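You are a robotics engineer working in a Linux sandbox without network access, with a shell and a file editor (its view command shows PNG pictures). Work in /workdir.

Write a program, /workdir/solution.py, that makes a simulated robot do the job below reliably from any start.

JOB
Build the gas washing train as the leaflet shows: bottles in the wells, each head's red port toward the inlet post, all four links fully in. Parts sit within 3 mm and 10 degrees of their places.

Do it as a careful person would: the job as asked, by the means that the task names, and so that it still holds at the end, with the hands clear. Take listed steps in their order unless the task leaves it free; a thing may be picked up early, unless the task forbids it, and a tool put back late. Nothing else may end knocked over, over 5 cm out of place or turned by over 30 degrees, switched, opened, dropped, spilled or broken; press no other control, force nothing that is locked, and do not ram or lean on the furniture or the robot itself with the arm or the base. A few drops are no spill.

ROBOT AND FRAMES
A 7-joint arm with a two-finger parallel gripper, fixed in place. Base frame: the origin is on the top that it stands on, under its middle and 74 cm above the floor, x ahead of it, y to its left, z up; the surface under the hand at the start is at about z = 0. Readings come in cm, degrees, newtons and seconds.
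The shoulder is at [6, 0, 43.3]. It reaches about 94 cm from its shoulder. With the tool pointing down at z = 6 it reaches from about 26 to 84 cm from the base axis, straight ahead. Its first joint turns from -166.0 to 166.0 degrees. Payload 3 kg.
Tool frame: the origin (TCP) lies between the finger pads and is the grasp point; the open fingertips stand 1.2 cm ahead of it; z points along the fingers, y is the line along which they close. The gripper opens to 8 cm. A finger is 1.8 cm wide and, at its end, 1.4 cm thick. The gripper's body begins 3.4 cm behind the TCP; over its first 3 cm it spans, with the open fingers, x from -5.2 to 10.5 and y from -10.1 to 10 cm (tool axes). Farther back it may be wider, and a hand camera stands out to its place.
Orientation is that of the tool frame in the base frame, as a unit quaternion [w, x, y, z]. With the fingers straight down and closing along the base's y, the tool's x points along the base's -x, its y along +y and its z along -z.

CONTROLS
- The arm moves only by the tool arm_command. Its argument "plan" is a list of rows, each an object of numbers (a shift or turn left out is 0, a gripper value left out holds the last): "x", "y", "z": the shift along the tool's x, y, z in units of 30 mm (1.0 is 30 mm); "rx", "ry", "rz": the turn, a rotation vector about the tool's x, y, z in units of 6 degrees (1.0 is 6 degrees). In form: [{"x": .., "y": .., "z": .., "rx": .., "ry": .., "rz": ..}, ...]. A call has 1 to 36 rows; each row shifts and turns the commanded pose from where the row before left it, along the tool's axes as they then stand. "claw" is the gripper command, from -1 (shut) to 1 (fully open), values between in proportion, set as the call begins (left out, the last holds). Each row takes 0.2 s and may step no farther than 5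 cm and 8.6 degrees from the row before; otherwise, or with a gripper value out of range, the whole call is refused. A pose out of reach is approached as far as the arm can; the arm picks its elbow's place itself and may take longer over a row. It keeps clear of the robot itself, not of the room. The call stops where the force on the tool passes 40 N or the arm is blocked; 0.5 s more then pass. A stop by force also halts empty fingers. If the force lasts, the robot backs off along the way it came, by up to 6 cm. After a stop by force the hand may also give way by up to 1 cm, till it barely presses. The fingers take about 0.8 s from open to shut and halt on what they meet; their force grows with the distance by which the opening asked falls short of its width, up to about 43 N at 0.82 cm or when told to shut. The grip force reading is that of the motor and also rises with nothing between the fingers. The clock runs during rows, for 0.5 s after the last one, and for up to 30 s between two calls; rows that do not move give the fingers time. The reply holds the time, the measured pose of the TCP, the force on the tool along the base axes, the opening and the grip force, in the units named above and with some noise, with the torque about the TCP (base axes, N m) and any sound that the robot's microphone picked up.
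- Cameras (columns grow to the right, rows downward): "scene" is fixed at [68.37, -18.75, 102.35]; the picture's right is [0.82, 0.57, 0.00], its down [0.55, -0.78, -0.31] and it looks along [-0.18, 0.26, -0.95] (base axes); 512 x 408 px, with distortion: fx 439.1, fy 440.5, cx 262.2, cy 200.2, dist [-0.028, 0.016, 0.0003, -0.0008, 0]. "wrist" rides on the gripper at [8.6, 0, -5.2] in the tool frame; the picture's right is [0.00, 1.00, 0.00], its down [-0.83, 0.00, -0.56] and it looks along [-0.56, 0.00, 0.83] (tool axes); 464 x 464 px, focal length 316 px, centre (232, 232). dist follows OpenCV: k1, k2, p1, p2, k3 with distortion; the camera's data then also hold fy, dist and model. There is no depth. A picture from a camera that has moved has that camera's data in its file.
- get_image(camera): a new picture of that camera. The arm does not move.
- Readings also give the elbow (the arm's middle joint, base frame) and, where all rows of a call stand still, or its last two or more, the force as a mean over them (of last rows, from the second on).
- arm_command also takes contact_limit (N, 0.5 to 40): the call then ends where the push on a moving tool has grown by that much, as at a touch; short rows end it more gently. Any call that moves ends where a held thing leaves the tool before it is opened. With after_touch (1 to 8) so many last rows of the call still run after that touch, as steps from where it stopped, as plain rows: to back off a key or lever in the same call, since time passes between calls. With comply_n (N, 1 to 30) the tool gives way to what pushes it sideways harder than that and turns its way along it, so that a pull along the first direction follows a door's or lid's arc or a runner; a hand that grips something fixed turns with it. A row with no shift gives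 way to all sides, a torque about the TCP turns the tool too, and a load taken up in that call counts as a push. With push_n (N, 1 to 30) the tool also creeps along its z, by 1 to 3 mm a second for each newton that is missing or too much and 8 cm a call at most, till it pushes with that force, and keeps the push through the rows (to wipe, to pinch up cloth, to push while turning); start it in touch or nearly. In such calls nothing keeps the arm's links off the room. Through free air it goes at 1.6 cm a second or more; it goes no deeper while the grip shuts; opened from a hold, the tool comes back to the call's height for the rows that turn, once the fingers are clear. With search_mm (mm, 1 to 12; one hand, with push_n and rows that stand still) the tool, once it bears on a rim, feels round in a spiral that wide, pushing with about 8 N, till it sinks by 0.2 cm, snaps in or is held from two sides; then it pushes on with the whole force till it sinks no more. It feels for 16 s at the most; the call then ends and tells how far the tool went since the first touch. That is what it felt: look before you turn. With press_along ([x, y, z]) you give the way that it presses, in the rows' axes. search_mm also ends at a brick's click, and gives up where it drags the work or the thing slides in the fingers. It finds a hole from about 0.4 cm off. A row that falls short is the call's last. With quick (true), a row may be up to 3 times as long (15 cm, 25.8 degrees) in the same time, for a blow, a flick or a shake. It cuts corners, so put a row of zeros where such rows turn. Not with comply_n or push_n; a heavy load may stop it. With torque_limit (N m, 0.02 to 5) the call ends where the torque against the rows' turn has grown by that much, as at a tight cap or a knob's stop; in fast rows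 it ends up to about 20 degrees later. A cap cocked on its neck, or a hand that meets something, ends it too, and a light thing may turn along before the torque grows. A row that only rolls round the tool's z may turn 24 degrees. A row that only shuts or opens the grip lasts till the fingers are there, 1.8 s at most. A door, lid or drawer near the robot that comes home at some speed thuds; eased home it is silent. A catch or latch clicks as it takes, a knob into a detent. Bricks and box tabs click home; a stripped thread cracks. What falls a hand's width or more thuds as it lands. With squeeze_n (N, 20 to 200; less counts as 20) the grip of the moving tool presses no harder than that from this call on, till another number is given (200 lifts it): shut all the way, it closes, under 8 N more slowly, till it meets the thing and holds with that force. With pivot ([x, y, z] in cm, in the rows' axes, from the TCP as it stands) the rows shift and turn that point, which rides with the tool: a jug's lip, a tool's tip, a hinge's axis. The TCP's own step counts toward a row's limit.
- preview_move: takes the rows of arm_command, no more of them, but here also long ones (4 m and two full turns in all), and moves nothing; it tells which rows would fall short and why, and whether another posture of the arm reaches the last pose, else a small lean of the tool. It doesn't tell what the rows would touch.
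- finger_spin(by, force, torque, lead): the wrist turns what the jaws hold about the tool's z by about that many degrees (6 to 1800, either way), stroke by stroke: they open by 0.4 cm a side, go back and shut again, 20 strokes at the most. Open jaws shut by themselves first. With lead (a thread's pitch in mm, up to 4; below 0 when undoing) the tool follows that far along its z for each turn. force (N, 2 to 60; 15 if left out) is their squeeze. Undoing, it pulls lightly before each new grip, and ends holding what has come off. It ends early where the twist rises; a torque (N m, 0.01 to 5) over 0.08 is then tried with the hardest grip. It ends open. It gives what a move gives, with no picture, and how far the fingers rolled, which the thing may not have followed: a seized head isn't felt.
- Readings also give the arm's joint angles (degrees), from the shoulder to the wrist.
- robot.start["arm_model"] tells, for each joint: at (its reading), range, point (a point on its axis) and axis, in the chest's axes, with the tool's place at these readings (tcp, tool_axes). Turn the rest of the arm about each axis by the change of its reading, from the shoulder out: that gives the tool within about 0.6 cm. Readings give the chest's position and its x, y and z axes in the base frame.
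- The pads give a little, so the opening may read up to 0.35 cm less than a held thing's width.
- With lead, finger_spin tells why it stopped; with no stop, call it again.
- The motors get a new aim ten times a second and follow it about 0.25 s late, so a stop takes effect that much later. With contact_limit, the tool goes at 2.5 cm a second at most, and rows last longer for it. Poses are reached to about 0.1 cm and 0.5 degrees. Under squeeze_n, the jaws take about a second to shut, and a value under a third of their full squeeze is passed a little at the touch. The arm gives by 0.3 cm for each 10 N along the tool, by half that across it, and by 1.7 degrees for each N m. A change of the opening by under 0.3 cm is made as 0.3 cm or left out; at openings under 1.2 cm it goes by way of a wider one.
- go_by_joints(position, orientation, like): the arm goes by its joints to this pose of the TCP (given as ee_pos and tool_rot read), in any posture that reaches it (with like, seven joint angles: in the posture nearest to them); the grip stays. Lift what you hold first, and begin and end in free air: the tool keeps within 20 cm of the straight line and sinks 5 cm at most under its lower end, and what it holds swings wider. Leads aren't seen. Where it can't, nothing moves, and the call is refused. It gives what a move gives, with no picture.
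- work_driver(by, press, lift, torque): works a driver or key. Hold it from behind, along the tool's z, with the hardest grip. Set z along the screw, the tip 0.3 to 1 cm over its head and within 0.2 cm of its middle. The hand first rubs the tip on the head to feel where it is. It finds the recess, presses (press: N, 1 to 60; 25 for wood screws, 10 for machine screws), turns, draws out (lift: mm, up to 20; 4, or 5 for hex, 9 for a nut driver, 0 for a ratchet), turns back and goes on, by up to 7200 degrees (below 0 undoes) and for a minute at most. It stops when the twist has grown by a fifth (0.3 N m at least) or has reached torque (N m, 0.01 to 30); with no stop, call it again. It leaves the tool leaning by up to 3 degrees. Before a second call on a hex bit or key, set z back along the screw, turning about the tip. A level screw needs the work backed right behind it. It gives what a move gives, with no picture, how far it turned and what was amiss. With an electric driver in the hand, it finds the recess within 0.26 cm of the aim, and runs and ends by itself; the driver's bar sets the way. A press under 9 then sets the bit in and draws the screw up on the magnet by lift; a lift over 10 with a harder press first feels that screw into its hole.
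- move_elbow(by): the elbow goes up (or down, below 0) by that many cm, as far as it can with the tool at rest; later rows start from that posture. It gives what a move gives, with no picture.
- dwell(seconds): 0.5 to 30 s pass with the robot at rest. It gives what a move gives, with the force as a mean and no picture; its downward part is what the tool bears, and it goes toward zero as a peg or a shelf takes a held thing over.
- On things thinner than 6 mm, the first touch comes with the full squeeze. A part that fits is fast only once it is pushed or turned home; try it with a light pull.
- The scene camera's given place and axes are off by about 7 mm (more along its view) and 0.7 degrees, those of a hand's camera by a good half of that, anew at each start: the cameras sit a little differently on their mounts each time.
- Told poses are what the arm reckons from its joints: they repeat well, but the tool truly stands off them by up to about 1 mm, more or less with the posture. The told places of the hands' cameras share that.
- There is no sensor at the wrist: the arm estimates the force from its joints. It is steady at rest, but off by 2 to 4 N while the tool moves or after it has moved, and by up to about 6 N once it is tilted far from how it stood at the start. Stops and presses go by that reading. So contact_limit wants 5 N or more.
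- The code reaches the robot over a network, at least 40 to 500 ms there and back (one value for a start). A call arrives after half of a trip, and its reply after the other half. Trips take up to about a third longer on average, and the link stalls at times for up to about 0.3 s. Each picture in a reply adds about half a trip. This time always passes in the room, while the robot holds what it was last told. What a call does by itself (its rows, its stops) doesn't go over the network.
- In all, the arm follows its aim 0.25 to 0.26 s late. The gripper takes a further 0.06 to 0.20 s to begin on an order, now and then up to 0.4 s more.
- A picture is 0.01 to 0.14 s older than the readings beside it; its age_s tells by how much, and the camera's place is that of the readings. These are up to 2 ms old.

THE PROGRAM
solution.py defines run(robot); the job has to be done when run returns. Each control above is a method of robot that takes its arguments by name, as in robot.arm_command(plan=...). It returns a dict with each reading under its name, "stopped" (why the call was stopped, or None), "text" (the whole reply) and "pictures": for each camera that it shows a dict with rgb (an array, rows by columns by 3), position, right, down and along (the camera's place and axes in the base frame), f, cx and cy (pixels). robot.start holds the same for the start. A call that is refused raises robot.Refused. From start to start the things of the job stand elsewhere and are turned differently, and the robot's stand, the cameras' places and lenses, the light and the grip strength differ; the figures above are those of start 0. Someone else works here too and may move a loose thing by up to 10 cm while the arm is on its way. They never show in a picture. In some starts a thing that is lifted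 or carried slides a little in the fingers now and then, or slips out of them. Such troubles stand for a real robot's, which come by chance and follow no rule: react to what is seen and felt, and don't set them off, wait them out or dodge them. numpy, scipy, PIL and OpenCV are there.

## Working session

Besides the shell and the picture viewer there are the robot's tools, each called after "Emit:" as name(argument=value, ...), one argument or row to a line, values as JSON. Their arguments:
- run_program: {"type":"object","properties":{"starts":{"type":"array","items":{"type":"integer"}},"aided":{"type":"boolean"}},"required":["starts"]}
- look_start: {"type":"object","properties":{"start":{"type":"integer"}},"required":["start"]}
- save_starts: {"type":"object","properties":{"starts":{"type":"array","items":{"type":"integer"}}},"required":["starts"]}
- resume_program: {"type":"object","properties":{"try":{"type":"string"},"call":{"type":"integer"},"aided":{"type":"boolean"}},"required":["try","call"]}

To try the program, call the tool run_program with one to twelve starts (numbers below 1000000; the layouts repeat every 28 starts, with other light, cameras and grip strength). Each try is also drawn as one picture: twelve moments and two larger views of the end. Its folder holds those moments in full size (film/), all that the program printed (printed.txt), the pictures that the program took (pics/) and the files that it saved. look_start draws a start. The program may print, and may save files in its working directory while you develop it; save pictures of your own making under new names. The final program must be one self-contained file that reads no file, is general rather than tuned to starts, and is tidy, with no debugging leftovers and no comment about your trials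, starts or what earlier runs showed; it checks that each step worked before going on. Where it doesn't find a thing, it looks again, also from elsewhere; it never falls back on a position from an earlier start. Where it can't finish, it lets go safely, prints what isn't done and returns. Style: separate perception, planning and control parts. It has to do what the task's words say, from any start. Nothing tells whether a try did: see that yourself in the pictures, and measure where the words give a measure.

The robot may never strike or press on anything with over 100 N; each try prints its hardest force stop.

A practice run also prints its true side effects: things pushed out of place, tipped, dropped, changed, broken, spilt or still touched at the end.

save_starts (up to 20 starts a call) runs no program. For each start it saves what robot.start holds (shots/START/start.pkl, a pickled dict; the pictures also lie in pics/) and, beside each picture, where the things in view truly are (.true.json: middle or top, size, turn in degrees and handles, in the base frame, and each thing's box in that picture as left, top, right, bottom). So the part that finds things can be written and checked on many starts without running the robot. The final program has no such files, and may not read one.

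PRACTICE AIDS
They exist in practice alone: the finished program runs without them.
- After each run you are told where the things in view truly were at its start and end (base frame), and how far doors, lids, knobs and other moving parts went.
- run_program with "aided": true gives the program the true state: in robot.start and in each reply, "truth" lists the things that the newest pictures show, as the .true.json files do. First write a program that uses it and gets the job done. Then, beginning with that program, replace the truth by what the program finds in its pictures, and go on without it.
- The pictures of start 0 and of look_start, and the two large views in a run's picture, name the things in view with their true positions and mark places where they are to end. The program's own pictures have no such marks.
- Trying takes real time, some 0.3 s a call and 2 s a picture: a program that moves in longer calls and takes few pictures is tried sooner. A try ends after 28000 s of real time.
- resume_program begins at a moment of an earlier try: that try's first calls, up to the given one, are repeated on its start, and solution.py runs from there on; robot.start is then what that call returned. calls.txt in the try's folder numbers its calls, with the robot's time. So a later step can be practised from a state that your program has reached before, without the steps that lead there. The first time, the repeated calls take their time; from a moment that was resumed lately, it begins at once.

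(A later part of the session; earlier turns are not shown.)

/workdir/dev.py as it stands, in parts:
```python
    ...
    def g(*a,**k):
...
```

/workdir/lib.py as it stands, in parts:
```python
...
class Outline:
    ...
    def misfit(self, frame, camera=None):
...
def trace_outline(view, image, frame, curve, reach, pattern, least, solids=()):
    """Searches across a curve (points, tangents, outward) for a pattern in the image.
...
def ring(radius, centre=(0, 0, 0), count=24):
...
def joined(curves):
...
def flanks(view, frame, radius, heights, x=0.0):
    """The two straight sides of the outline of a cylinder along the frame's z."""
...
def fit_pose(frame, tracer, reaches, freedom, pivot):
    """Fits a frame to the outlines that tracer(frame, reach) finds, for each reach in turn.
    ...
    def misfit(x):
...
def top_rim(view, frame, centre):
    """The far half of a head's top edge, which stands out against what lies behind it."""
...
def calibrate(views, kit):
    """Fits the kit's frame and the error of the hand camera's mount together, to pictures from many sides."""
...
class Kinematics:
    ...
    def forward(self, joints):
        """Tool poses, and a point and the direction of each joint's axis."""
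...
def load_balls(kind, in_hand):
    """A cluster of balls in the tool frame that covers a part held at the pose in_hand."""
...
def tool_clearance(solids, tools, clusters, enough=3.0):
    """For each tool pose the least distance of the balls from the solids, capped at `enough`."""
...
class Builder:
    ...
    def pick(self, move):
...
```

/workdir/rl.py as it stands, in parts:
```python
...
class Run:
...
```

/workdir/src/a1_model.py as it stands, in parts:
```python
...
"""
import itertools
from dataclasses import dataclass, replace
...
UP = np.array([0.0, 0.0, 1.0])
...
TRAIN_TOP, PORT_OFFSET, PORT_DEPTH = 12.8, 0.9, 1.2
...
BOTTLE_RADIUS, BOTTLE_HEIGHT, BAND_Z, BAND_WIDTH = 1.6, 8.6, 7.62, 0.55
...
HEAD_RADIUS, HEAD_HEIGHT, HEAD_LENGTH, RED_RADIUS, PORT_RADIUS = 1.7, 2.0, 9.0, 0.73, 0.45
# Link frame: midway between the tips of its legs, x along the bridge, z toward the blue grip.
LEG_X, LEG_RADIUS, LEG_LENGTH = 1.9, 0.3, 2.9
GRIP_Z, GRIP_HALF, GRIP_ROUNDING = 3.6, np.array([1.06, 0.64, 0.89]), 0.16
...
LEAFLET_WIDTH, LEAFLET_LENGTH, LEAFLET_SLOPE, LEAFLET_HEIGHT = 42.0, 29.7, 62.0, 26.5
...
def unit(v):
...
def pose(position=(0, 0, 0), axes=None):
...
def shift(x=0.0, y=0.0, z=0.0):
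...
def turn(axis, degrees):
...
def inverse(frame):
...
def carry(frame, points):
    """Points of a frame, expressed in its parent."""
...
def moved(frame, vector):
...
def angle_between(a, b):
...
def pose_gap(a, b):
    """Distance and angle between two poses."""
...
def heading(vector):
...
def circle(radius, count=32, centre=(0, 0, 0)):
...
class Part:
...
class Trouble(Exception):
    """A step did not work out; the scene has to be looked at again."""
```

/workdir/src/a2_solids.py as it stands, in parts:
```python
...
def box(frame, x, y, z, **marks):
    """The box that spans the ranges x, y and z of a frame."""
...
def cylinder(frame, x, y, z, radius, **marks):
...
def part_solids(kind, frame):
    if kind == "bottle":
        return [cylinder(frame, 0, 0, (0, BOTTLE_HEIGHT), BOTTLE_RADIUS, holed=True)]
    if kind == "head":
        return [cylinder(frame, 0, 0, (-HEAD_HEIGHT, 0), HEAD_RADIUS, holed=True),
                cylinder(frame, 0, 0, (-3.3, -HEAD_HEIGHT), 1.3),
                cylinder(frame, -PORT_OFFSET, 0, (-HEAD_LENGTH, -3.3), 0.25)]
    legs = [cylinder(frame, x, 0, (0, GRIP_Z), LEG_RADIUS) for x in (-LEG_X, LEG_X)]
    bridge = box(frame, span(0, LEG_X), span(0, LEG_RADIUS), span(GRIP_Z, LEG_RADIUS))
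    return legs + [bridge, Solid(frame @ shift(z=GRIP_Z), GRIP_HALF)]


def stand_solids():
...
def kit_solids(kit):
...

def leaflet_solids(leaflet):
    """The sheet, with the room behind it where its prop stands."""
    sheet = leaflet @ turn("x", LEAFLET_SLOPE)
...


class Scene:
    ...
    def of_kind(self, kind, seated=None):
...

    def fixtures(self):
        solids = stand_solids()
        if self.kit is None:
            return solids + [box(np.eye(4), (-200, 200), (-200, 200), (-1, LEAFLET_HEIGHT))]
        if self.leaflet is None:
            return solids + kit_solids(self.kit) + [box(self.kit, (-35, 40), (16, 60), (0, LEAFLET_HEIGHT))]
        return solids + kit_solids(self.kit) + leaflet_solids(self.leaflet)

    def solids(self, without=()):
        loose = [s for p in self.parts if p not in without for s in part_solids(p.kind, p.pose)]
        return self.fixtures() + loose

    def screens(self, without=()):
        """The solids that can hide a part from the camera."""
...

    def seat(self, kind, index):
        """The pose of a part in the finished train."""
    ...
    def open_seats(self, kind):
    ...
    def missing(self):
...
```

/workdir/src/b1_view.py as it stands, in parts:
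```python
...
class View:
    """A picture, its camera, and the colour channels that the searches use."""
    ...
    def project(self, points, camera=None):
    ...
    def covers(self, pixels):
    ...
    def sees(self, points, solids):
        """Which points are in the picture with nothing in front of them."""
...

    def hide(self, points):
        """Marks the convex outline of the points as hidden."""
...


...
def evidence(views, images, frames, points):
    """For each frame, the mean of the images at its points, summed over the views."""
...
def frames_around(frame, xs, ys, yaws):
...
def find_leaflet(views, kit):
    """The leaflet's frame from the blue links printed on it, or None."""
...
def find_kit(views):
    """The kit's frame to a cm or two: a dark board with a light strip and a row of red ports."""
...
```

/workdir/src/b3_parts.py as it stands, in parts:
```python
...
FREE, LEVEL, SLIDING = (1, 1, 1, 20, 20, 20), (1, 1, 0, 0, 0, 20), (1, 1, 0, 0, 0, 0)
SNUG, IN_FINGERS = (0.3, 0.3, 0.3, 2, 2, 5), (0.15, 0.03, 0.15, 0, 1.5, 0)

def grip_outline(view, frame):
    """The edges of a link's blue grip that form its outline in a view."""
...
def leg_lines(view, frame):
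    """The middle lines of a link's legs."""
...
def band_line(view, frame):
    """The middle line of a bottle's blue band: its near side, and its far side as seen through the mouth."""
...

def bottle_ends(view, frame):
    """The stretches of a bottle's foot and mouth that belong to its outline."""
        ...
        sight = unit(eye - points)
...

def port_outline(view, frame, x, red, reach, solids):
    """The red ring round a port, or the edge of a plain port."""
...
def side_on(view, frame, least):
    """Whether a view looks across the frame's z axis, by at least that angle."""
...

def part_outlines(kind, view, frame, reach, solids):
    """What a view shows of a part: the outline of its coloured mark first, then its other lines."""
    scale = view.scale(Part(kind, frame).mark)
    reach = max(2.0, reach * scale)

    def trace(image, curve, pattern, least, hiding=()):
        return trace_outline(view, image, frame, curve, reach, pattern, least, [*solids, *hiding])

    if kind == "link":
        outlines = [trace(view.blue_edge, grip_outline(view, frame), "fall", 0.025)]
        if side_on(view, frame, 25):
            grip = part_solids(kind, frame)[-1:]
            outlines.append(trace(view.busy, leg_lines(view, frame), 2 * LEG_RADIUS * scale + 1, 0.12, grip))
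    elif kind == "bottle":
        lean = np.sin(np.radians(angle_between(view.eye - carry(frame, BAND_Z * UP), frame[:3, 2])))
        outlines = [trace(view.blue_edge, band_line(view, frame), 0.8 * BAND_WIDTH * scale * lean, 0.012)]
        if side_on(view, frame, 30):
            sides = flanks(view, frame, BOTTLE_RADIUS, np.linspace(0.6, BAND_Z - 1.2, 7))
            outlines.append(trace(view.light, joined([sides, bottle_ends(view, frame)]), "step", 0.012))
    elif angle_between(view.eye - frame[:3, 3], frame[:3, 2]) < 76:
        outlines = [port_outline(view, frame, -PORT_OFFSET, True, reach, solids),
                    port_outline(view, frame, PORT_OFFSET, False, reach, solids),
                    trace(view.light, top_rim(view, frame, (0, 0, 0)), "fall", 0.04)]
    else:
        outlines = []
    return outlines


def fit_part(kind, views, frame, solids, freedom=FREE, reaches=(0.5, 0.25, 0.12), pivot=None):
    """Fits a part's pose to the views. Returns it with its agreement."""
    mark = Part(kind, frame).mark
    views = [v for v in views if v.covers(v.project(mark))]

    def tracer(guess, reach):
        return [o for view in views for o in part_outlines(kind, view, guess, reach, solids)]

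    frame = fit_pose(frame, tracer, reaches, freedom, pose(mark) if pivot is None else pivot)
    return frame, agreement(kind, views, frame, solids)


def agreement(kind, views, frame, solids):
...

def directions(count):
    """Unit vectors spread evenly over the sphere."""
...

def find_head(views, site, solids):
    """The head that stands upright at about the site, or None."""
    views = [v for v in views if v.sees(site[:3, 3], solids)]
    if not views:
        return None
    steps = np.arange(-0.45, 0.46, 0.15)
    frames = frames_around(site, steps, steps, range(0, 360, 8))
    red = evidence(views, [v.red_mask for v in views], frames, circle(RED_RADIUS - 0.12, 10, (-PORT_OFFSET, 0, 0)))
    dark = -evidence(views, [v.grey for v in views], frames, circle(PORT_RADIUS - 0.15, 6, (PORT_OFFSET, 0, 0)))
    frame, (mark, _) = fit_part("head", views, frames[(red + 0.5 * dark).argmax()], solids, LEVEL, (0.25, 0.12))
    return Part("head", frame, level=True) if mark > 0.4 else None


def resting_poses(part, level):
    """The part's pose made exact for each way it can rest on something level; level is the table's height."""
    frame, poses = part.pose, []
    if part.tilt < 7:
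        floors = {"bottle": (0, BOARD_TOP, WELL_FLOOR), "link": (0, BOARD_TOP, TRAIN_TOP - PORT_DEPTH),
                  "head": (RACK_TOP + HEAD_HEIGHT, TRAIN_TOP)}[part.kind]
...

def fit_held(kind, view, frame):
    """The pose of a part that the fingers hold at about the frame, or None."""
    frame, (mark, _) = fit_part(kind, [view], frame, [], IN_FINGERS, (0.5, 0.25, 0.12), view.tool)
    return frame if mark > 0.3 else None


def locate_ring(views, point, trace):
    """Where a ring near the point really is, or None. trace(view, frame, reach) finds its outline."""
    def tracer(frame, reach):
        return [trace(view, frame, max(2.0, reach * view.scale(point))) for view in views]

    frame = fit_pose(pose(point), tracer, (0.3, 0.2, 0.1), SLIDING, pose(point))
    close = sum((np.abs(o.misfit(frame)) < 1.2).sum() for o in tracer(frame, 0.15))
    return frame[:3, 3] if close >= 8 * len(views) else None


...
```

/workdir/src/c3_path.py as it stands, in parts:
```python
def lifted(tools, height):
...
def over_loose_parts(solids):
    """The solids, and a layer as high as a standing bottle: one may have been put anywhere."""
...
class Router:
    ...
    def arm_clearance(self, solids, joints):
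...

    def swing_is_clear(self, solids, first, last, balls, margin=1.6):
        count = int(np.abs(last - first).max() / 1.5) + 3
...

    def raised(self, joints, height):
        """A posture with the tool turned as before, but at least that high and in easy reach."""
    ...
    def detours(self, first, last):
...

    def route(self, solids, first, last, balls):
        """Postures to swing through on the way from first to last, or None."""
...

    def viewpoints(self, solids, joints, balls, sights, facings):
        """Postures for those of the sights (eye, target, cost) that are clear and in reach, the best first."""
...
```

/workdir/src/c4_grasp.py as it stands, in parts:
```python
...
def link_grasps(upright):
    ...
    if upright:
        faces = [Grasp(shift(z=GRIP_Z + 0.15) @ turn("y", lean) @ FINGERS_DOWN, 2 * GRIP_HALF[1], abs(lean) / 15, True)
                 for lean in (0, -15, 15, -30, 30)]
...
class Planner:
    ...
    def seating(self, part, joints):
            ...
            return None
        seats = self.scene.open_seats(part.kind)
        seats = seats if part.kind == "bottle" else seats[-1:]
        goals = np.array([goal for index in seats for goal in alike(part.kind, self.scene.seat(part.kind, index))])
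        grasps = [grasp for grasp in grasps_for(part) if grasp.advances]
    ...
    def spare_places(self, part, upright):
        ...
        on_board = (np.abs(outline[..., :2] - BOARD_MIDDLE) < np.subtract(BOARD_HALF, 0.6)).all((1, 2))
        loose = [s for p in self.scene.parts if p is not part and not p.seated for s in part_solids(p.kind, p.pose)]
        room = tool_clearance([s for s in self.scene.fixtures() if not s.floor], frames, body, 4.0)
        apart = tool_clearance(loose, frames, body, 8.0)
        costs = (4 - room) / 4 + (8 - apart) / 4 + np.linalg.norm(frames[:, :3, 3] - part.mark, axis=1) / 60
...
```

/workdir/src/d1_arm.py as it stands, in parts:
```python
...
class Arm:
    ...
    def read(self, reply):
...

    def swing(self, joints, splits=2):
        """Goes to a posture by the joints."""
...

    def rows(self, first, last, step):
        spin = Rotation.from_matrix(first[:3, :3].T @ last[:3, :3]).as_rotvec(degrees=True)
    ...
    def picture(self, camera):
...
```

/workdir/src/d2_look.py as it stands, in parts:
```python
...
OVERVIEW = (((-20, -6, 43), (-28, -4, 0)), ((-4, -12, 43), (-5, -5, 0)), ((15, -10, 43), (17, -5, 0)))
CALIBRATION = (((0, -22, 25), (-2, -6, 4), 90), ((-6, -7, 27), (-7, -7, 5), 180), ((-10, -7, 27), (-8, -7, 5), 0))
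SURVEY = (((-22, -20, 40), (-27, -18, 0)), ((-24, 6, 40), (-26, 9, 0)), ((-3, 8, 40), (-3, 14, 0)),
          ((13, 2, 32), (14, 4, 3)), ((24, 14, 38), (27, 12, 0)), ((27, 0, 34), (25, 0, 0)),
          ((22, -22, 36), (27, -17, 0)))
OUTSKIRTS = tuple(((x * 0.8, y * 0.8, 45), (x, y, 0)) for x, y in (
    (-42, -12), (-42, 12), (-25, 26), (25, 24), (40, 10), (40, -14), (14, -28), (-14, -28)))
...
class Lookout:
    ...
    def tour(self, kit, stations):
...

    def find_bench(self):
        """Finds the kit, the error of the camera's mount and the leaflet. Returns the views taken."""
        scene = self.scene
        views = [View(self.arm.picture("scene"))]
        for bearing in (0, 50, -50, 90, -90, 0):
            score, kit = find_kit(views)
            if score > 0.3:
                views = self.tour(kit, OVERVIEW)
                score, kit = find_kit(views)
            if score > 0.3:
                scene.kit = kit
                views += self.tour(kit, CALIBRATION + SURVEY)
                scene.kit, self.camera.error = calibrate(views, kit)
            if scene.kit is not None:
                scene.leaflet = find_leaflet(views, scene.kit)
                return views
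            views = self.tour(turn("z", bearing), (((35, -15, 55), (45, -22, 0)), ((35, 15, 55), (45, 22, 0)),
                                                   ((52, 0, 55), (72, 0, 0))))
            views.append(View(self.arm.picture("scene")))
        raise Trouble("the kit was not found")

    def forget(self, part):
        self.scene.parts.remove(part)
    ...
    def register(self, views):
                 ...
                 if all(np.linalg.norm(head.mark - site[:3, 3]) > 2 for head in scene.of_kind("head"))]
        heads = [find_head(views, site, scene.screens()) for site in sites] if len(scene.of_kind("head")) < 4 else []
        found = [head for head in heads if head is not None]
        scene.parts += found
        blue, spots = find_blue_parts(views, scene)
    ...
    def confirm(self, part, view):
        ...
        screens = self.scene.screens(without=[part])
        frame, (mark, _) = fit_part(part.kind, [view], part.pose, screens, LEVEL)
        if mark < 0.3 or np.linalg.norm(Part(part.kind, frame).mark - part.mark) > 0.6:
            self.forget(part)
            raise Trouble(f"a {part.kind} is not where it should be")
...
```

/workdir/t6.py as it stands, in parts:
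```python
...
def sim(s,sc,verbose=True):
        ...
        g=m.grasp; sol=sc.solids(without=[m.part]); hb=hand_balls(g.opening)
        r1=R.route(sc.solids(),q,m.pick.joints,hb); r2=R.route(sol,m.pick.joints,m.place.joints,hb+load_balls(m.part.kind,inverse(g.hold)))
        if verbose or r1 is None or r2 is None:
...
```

```bash
cd /workdir && cat > ed.py <<'E'
def sub(f,a,b):
    f='/workdir/'+f; s=open(f).read(); assert s.count(a)==1,(f,a,s.count(a)); open(f,'w').write(s.replace(a,b))
def between(f,a,b,new):
    f='/workdir/'+f; s=open(f).read(); i=s.index(a); j=s.index(b,i+1) if b else len(s); open(f,'w').write(s[:i]+new+s[j:])
E
python3 - <<'E'
from ed import *
# room
sub('src/a2_solids.py','''def leaflet_solids(''','''def room_solids(kit):
    """The walls behind and beside the kit and the shelf over the back of the table, each with a wide margin."""
    return [box(kit, (-200, 200), (46, 200), (-50, 200)), box(kit, (62, 200), (-200, 200), (-50, 200)),
            box(kit, (-200, 200), (18, 200), (64, 200))]


def leaflet_solids(''')
between('src/a2_solids.py','    def fixtures(self):','    def solids(self','''    def fixtures(self):
        if self.kit is None:
            return stand_solids() + [box(np.eye(4), (-200, 200), (-200, 200), (-1, LEAFLET_HEIGHT))]
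        solids = stand_solids() + room_solids(self.kit) + kit_solids(self.kit)
        if self.leaflet is None:
            return solids + [box(self.kit, (-35, 40), (16, 60), (0, LEAFLET_HEIGHT))]
        return solids + leaflet_solids(self.leaflet)

''')
between('src/c3_path.py','    def swing_is_clear(','    def raised(','''    def swing_is_clear(self, solids, first, last, balls):
        """Whether the way keeps a margin; it may be narrower near ends that are themselves in a tight spot."""
        share = np.linspace(0, 1, int(np.abs(last - first).max() / 1.5) + 3)
        joints, travel = first + share[:, None] * (last - first), np.abs(last - first).max() * share

        def keeps(room, margin, slack, gain):
            ramp = np.minimum(room[0] + gain * travel, room[-1] + gain * travel[::-1]) - slack
            return bool((room >= np.minimum(margin, ramp)).all())

        return (keeps(self.arm_clearance(solids, joints), 0.6, 0.8, 0.03)
                and keeps(tool_clearance(solids, self.kinematics.forward(joints)[0], balls), 1.6, 0.15, 0.06))

''')
between('src/c3_path.py','    def route(','    def viewpoints(','''    def routes(self, solids, first, last, balls):
        """Lists of postures to swing through on a clear way from first to last, the simplest first."""
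        solids = over_loose_parts(solids)
        for stops in self.detours(first, last):
            if all(self.swing_is_clear(solids, a, b, balls) for a, b in zip([first] + stops, stops)):
                yield stops

''')
between('src/d1_arm.py','    def swing(','    def rows(','''    def swing(self, joints, splits=1):
        """Goes to a posture by the joints. Tells whether the robot accepted the move."""
        target = self.kinematics.forward(joints)[0][0]
        x, y, z, w = Rotation.from_matrix(target[:3, :3]).as_quat().tolist()
        try:
            self.read(self.robot.go_by_joints(position=target[:3, 3].tolist(), orientation=[w, x, y, z],
                                              like=joints.tolist()))
        except self.robot.Refused:
            return splits > 0 and self.swing((self.joints + joints) / 2, splits - 1) and self.swing(joints, splits - 1)
        self.aim = self.pose if self.stopped else target
        if self.stopped:
            raise Trouble(f"a move was stopped: {self.stopped}")
        return True

    def travel(self, solids, joints, balls):
        """Goes to a posture on a clear way. Tells whether it got there."""
        for refused in range(8):
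            stops = next(itertools.islice(self.router.routes(solids, self.joints, joints, balls), refused, None), None)
            if stops is None:
                break
            if all(self.swing(stop) for stop in stops):
                return True
        return False

''')
sub('t6.py','r1=R.route(sc.solids(),q,m.pick.joints,hb); r2=R.route(sol,m.pick.joints,m.place.joints,hb+load_balls(m.part.kind,inverse(g.hold)))','r1=next(R.routes(sc.solids(),q,m.pick.joints,hb),None); r2=next(R.routes(sol,m.pick.joints,m.place.joints,hb+load_balls(m.part.kind,inverse(g.hold))),None)')
between('src/d2_look.py','    def find_bench(','    def forget(','''    def find_bench(self):
        """Finds the kit, the error of the camera's mount and the leaflet. Returns the views taken."""
        scene, views = self.scene, []
        for bearing in (0, 45, -45, 0):
            score, kit = find_kit(views + [View(self.arm.picture("scene"))])
            if score > 0.3:
                scene.kit = kit
                views = self.tour(kit, OVERVIEW)
                score, kit = find_kit(views)
            if score > 0.3:
                scene.kit = kit
                views += self.tour(kit, CALIBRATION + SURVEY)
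                scene.kit, self.camera.error = calibrate(views, kit)
                if scene.kit is not None:
                    scene.leaflet = find_leaflet(views, scene.kit)
                    return views
            scene.kit = None
            views = self.tour(turn("z", bearing), SEARCH)
        raise Trouble("the kit was not found")

''')
sub('src/d2_look.py','''OUTSKIRTS = tuple(((x * 0.8, y * 0.8, 45), (x, y, 0)) for x, y in (''','''OUTSKIRTS = tuple(((x * 0.85, min(y * 0.8, 12), 38), (x, y, 0)) for x, y in (''')
sub('src/d2_look.py','''AUDIT = ''','''# The same in the base frame, for when the kit has not been found.
SEARCH = (((38, -8, 45), (45, -20, 0)), ((50, 0, 45), (72, 0, 0)), ((38, 8, 45), (45, 20, 0)))
AUDIT = ''')
s=open('src/d2_look.py').read(); a=s.index('# The same in the base'); b=s.index('AUDIT = '); c=s.index('\n',b)+1
open('src/d2_look.py','w').write(s[:a]+s[b:c]+s[a:b]+s[c:])
sub('src/d2_look.py','((24, 14, 38), (27, 12, 0))','((24, 11, 37), (27, 12, 0))')
# heads
between('src/b3_parts.py','def find_head(','def resting_poses(','''def find_head(views, site, solids):
    """The pose of a head that stands upright at about the site, or None."""
    views = [v for v in views if v.sees(site[:3, 3], solids)]
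    if not views:
        return None
    steps = np.arange(-1.3, 1.31, 0.1)
    frames = frames_around(pose(site[:3, 3]), steps, steps, [0])
    red = frames[evidence(views, [v.red_mask for v in views], frames, circle(RED_RADIUS - 0.12, 10)).argmax()]
    yaw = heading(site[:3, 3] - red[:3, 3])
    fits = [fit_part("head", views, red @ turn("z", yaw + aside) @ shift(x=PORT_OFFSET), solids, LEVEL, (0.25, 0.12))
            for aside in (0, -18, 18)]
    frame, (mark, lines) = max(fits, key=lambda fit: fit[1].sum())
    return frame if mark > 0.4 and lines > 0.15 else None


''')
sub('src/d2_look.py','''        heads = [find_head(views, site, scene.screens()) for site in sites] if len(scene.of_kind("head")) < 4 else []
        found = [head for head in heads if head is not None]
''','''        heads = [find_head(views, site, scene.screens()) for site in sites if "head" in scene.missing()]
        found = [Part("head", frame, level=True) for frame in heads if frame is not None]
''')
sub('src/d2_look.py','''        frame, (mark, _) = fit_part(part.kind, [view], part.pose, screens, LEVEL)
        if mark < 0.3 or np.linalg.norm(Part(part.kind, frame).mark - part.mark) > 0.6:
''','''        frame = find_again(part, view, screens)
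        if frame is None or np.linalg.norm(Part(part.kind, frame).mark - part.mark) > 0.6:
''')
sub('src/b3_parts.py','''def resting_poses(''','''def find_again(part, view, solids):
    """The pose of a part that a view shows at about its known place, or None."""
    if part.kind == "head" and part.upright:
        return find_head([view], part.pose, solids)
    frame, (mark, _) = fit_part(part.kind, [view], part.pose, solids, LEVEL)
    return frame if mark > 0.3 else None


def resting_poses(''')
sub('src/b3_parts.py','    if part.tilt < 7:\n        floors','    if part.tilt < 14:\n        floors')
# in-hand outlines
between('src/b3_parts.py','def bottle_ends(','def port_outline(','''def end_edge(view, frame, radius, z, end, x=0.0):
    """The stretch of a cylinder's lower (end = -1) or upper (1) edge that belongs to its outline."""
    points, tangents, spokes = ring(radius, (x, 0, z), 20)
    sight = unit(carry(inverse(frame), view.eye) - points)
    outer = (sight * spokes).sum(1) * np.sign(sight[:, 2] * end) < -0.4
    return points[outer], tangents[outer], spokes[outer]


def side_outline(kind, view, frame):
    """The outline of a part's round pieces, as seen from the side."""
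    if kind == "bottle":
        return joined([flanks(view, frame, BOTTLE_RADIUS, np.linspace(0.6, BAND_Z - 1.2, 7)),
                       end_edge(view, frame, BOTTLE_RADIUS, 0, -1), end_edge(view, frame, BOTTLE_RADIUS, BOTTLE_HEIGHT, 1)])
    if kind == "link":
        return joined([end_edge(view, frame, LEG_RADIUS - 0.04, 0, -1, x) for x in (-LEG_X, LEG_X)])
    return joined([flanks(view, frame, HEAD_RADIUS, np.linspace(-1.7, -0.3, 4)),
                   end_edge(view, frame, PLUG_RADIUS - 0.05, -PLUG_END, -1),
                   flanks(view, frame, TUBE_RADIUS, np.linspace(0.4 - HEAD_LENGTH, -5, 6), -PORT_OFFSET),
                   end_edge(view, frame, TUBE_RADIUS, -HEAD_LENGTH, -1, -PORT_OFFSET)])


''')
between('src/b3_parts.py','def part_outlines(','def directions(','''def part_outlines(kind, view, frame, reach, solids):
    """What a view shows of a part: the outline of its coloured mark first, then its other lines."""
    scale = view.scale(Part(kind, frame).mark)
    reach, close = max(2.0, reach * scale), scale > 24

    def trace(image, curve, pattern, least, hiding=()):
        return trace_outline(view, image, frame, curve, reach, pattern, least, [*solids, *hiding])

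    if kind == "link":
        grip = part_solids(kind, frame)[-1:]
        outlines = [trace(view.blue_edge, grip_outline(view, frame), "fall", 0.025)]
        if close:
            outlines.append(trace(view.light, side_outline(kind, view, frame), "step", 0.012, grip))
        elif side_on(view, frame, 25):
            outlines.append(trace(view.busy, leg_lines(view, frame), 2 * LEG_RADIUS * scale + 1, 0.12, grip))
    elif kind == "bottle":
        lean = np.sin(np.radians(angle_between(view.eye - carry(frame, BAND_Z * UP), frame[:3, 2])))
        outlines = [trace(view.blue_edge, band_line(view, frame), 0.8 * BAND_WIDTH * scale * lean, 0.012)]
        if side_on(view, frame, 15 if close else 30):
            outlines.append(trace(view.light, side_outline(kind, view, frame), "step", 0.012))
    else:
        outlines = [trace_outline(view, view.light, frame, top_rim(view, frame, (0, 0, 0)), reach, "fall", 0.04, solids)]
        if angle_between(view.eye - frame[:3, 3], frame[:3, 2]) < 78:
            outlines = [port_outline(view, frame, x, x < 0, reach, solids) for x in (-PORT_OFFSET, PORT_OFFSET)] + outlines
        if close:
            outlines.append(trace(view.light, side_outline(kind, view, frame), "step", 0.012, part_solids(kind, frame)[:1]))
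    return outlines


def fit_part(kind, views, frame, solids, freedom=FREE, reaches=(0.5, 0.25, 0.12), pivot=None):
    """Fits a part's pose to the views. Returns it with its agreement."""
    mark = Part(kind, frame).mark
    views = [v for v in views if v.covers(v.project(mark))]

    def tracer(guess, reach):
        return [o for view in views for o in part_outlines(kind, view, guess, reach, solids)]

    frame = fit_pose(frame, tracer, reaches, freedom, pose(mark) if pivot is None else pivot)
    return frame, agreement(kind, views, frame, solids)


def agreement(kind, views, frame, solids):
    """The shares of a part's mark and of its other lines that the views show where they belong."""
    close, sought = np.zeros(2), np.zeros(2)
    for view in views:
        allowed = 0.7 + 0.04 * view.scale(Part(kind, frame).mark)
        for index, outline in enumerate(part_outlines(kind, view, frame, 0.25, solids)):
            close[min(index, 1)] += (np.abs(outline.misfit(frame)) < allowed).sum()
            sought[min(index, 1)] += outline.sought
    return close / (sought + 4)


''')
between('src/b3_parts.py','def fit_held(','def locate_ring(','''def fit_held(kind, view, frame):
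    """The pose of a part that the fingers took at the frame, or None. It may have slid or swung between the pads."""
    view = view.without_fingers()
    best, shares = fit_part(kind, [view], frame, [], HELD, pivot=view.tool)
    best_score = shares.sum() + 0.12
    for slide, lean in itertools.product((0, 0.6), (0, -7, 7, -15, 15, -25, 25)):
        guess = moved(view.tool @ turn("y", lean) @ inverse(view.tool) @ frame, -slide * UP)
        other, agreed = fit_part(kind, [view], guess, [], SLIPPED, pivot=view.tool)
        distance, angle = pose_gap(inverse(frame) @ view.tool, inverse(other) @ view.tool)
        if agreed.sum() > best_score and (distance > 0.3 or angle > 2.5):
            best, shares, best_score = other, agreed, agreed.sum()
    return best if shares[0] > 0.3 else None


''')
sub('src/b3_parts.py','SNUG, IN_FINGERS = (0.3, 0.3, 0.3, 2, 2, 5), (0.15, 0.03, 0.15, 0, 1.5, 0)','SNUG, HELD, SLIPPED = (0.3, 0.3, 0.3, 2, 2, 5), (0.1, 0.03, 0.1, 0, 0, 0), (0.3, 0.03, 0.3, 0, 5, 0)')
sub('src/b1_view.py','''    def hide(self, points):''','''    def without_fingers(self):
        """The view for what lies between the fingers, which they can't hide."""
        view = copy.copy(self)
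        view.hidden = np.zeros_like(self.hidden)
        return view

    def hide(self, points):''')
sub('src/a1_model.py','import itertools','import copy\nimport itertools')
sub('src/a1_model.py','# Link frame:','PLUG_RADIUS, PLUG_END, TUBE_RADIUS = 1.3, 3.3, 0.25\n# Link frame:')
sub('src/a2_solids.py','''                cylinder(frame, 0, 0, (-3.3, -HEAD_HEIGHT), 1.3),
                cylinder(frame, -PORT_OFFSET, 0, (-HEAD_LENGTH, -3.3), 0.25)]''','''                cylinder(frame, 0, 0, (-PLUG_END, -HEAD_HEIGHT), PLUG_RADIUS),
                cylinder(frame, -PORT_OFFSET, 0, (-HEAD_LENGTH, -PLUG_END), TUBE_RADIUS)]''')
# seats that are blocked
between('src/c4_grasp.py','''        seats = self.scene.open_seats(part.kind)
        seats = seats if''','''        goals = np.array([goal for index''','''        loose, body = self.scene.loose_solids(without=[part]), load_balls(part.kind, np.eye(4))
        seats = [index for index in self.scene.open_seats(part.kind) if tool_clearance(
            loose, [lifted(self.scene.seat(part.kind, index), rise) for rise in (0, 2, 4)], body).min() > 0.2]
        if not seats:
            return None
        seats = seats if part.kind == "bottle" else seats[-1:]
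''')
sub('src/c4_grasp.py','''        loose = [s for p in self.scene.parts if p is not part and not p.seated for s in part_solids(p.kind, p.pose)]
''','')
sub('src/c4_grasp.py','apart = tool_clearance(loose, frames, body, 8.0)','apart = tool_clearance(self.scene.loose_solids(without=[part]), frames, body, 8.0)')
sub('src/a2_solids.py','''    def screens(''','''    def loose_solids(self, without=()):
        return [s for p in self.parts if p not in without and not p.seated for s in part_solids(p.kind, p.pose)]

    def screens(''')
sub('src/c4_grasp.py','shift(z=GRIP_Z + 0.15) @ turn("y", lean)','shift(z=GRIP_Z) @ turn("y", lean)')
E
python3 build.py dev.py; cat > t2.py <<'E'
from rl import *
MID={'link':2.25,'bottle':4.3,'head':-4.5}; NM={'link':'tube link','bottle':'gas washing bottle','head':'bottle head'}
def err(v,kind,frame):
    c=carry(frame,[0,0,MID[kind]]); t=min([t for t in v.truth if t['name']==NM[kind]],key=lambda t:np.linalg.norm(c-t['centre']))
    return (c-t['centre'])@v.tool[:3,:3],t['tilt']
if __name__=='__main__':
  import sys
  for name in sys.argv[1:]:
    r=Run(name)
    for e,i,kind,f0,f1 in r.L['events']:
        if e=='held':
            v=r.v(i); f=fit_held(kind,v,f0)
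            if f is None: print(i,kind,'NONE'); continue
            m=inverse(v.tool)@f@inverse(f0)@v.tool; E,tt=err(v,kind,f)
            print(i,kind[0],agreement(kind,[v.without_fingers()],f,[]),'d',m[:3,3][[0,2]],'%.1f'%Rotation.from_matrix(m[:3,:3]).as_rotvec(degrees=True)[1],'err',E,'t%.0f/%d'%(Part(kind,f).tilt,tt))
E
python3 t2.py 012_start4 011_start3
```

```text
20 l [0.65 0.57] d [ 0.28 -0.05] -5.4 err [ 0.16 -0.07 -0.14] t6/0
26 b [0.53 0.39] d [ 0.08 -0.13] 0.0 err [ 0.   -0.03 -0.2 ] t0/0
27 b [0.72 0.52] d [-0.36  0.31] 9.6 err [0.04 0.03 0.27] t10/0
31 b [0.71 0.56] d [-0.1   0.06] 3.2 err [-0.1  -0.05 -0.  ] t3/0
32 b [0.65 0.5 ] d [0.08 0.01] 6.0 err [ 0.24 -0.06 -0.08] t6/0
36 b [0.67 0.68] d [0.05 0.05] -0.0 err [-0.17  0.03  0.03] t0/0
37 b [0.61 0.68] d [ 0.02 -0.01] 0.0 err [-0.11  0.07 -0.04] t0/0
41 b [0.53 0.64] d [-0.24  0.16] 4.2 err [-0.16 -0.    0.07] t4/0
42 b [0.56 0.61] d [-0.52  0.65] 8.4 err [-0.15 -0.02  0.59] t8/0
46 h [0.83 0.38] d [ 0.06 -0.03] -0.0 err [-0.05 -0.02 -0.08] t0/0
47 h [0.83 0.47] d [-0.27  0.14] -1.0 err [-0.3  -0.02 -0.02] t1/0
51 h [0.46 0.09] d [ 0.06 -0.01] 0.0 err [ 0.46  0.35 -0.02] t0/2
52 h [0.71 0.09] d [ 0.01 -0.01] -0.0 err [ 0.45  0.4  -0.05] t0/2
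56 h [0.83 0.33] d [ 0.07 -0.01] 0.0 err [-0.03 -0.02 -0.19] t0/0
57 h [0.83 0.47] d [ 0.11 -0.1 ] -4.3 err [ 0.13 -0.12 -0.13] t5/5
58 h [0.83 0.44] d [-0.07 -0.03] -13.8 err [ 0.02 -0.04 -0.03] t17/18
59 h [0.83 0.33] d [-0.33 -0.  ] -16.1 err [-0.34 -0.06 -0.07] t16/12
19 l [0.76 0.47] d [ 0.03 -0.  ] -0.0 err [-0.05 -0.01 -0.05] t0/0
20 l [0.79 0.2 ] d [ 0.07 -0.04] 0.0 err [ 0.03 -0.   -0.05] t0/0
24 b [0.44 0.66] d [0.05 0.03] -0.0 err [-0.07 -0.02  0.04] t0/0
25 b [0.44 0.76] d [-0.02  0.01] -0.0 err [-0.04  0.05  0.03] t0/0
29 b [0.75 0.5 ] d [-0.5   0.62] 10.0 err [-0.05  0.07  0.67] t10/0
30 b [0.59 0.57] d [ 0.03 -0.03] 0.0 err [ 0.01  0.05 -0.05] t0/1
34 b [0.71 0.57] d [-0.12  0.06] 3.5 err [-0.09 -0.01 -0.03] t3/0
35 b [0.76 0.63] d [-0.28  0.27] 8.1 err [0.11 0.08 0.23] t8/1
39 b [0.75 0.46] d [-0.49  0.64] 9.5 err [-0.07 -0.02  0.69] t9/0
40 b [0.6  0.57] d [ 0. -0.] -0.0 err [ 0.04  0.07 -0.02] t0/1
44 h [0.71 0.29] d [-0.05 -0.  ] -0.0 err [-0.1   0.02 -0.03] t0/0
45 h [0.83 0.36] d [ 0.02 -0.01] -0.0 err [-0.04 -0.03 -0.04] t0/0
49 h [0.83 0.55] d [-0.08 -0.04] -3.8 err [-0.35 -0.03 -0.  ] t4/1
50 h [0.83 0.39] d [-0.03  0.02] 0.0 err [-0.07 -0.03 -0.03] t0/1
54 h [0.83 0.32] d [ 0.02 -0.03] -0.0 err [-0.02 -0.   -0.02] t0/0
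55 h [0.83 0.31] d [ 0.03 -0.02] 0.0 err [-0.09 -0.1  -0.01] t0/1
59 h [0.83 0.52] d [-0.05 -0.04] -3.8 err [-0.43  0.05 -0.06] t4/0
60 h [0.83 0.43] d [-0.09  0.06] 0.0 err [-0.06  0.02 -0.  ] t0/1
64 l [0.62 0.5 ] d [0.15 0.58] 30.6 err [ 0.72 -0.    0.3 ] t31/0
65 l [0.76 0.5 ] d [ 0.2  -0.05] -4.9 err [ 0.07  0.01 -0.12] t5/0
73 l [0.79 0.47] d [0.01 0.01] 0.0 err [-0.01 -0.02 -0.07] t0/0
74 l [0.47 0.65] d [0.21 0.3 ] 12.5 err [ 0.56 -0.1   0.23] t12/0
78 l [0.79 0.27] d [ 0.04 -0.04] -0.0 err [ 0.06 -0.05 -0.12] t0/0
79 l [0.74 0.56] d [ 0.26 -0.05] -6.4 err [ 0.16 -0.11 -0.08] t6/0
80 l [0.76 0.47] d [-0.02  0.02] -0.0 err [ 0.02 -0.    0.  ] t0/0
87 l [0.59 0.44] d [0.08 0.57] 30.4 err [0.86 0.01 0.39] t30/0
88 l [0.56 0.5 ] d [-0.28  0.83] 32.2 err [0.6  0.01 0.54] t32/0
92 l [0.79 0.43] d [ 0.2  -0.12] -3.2 err [ 0.1  -0.01 -0.08] t3/0
93 l [0.79 0.53] d [ 0.   -0.03] -0.0 err [ 0.06 -0.03  0.03] t0/0
94 l [0.79 0.6 ] d [ 0.   -0.01] 0.0 err [ 0.03 -0.03 -0.08] t0/0
```

```bash
cd /workdir && ls && wc -l src/*.py
```

```text
base.py
build.py
dev.py
draw.py
ed.py
exp1.py
exp2.py
exp3.py
exp4.py
exp5.py
exp6.py
geo.py
lib.py
m0.npy
meas.py
mont.py
o1.txt
o2.txt
pics
rl.py
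runs
scenes
shots
solution.py
src
start0
summ.py
t1.py
t2.py
t3.py
t4.py
t5.py
t6.py
t7.py
t8.py
t9.py
truth.py
up.py
v
   143 src/a1_model.py
   165 src/a2_solids.py
   180 src/b1_view.py
   157 src/b2_fit.py
   375 src/b3_parts.py
   115 src/c1_kin.py
    41 src/c2_world.py
    80 src/c3_path.py
   290 src/c4_grasp.py
    88 src/d1_arm.py
   191 src/d2_look.py
   212 src/d3_work.py
  2037 total
```

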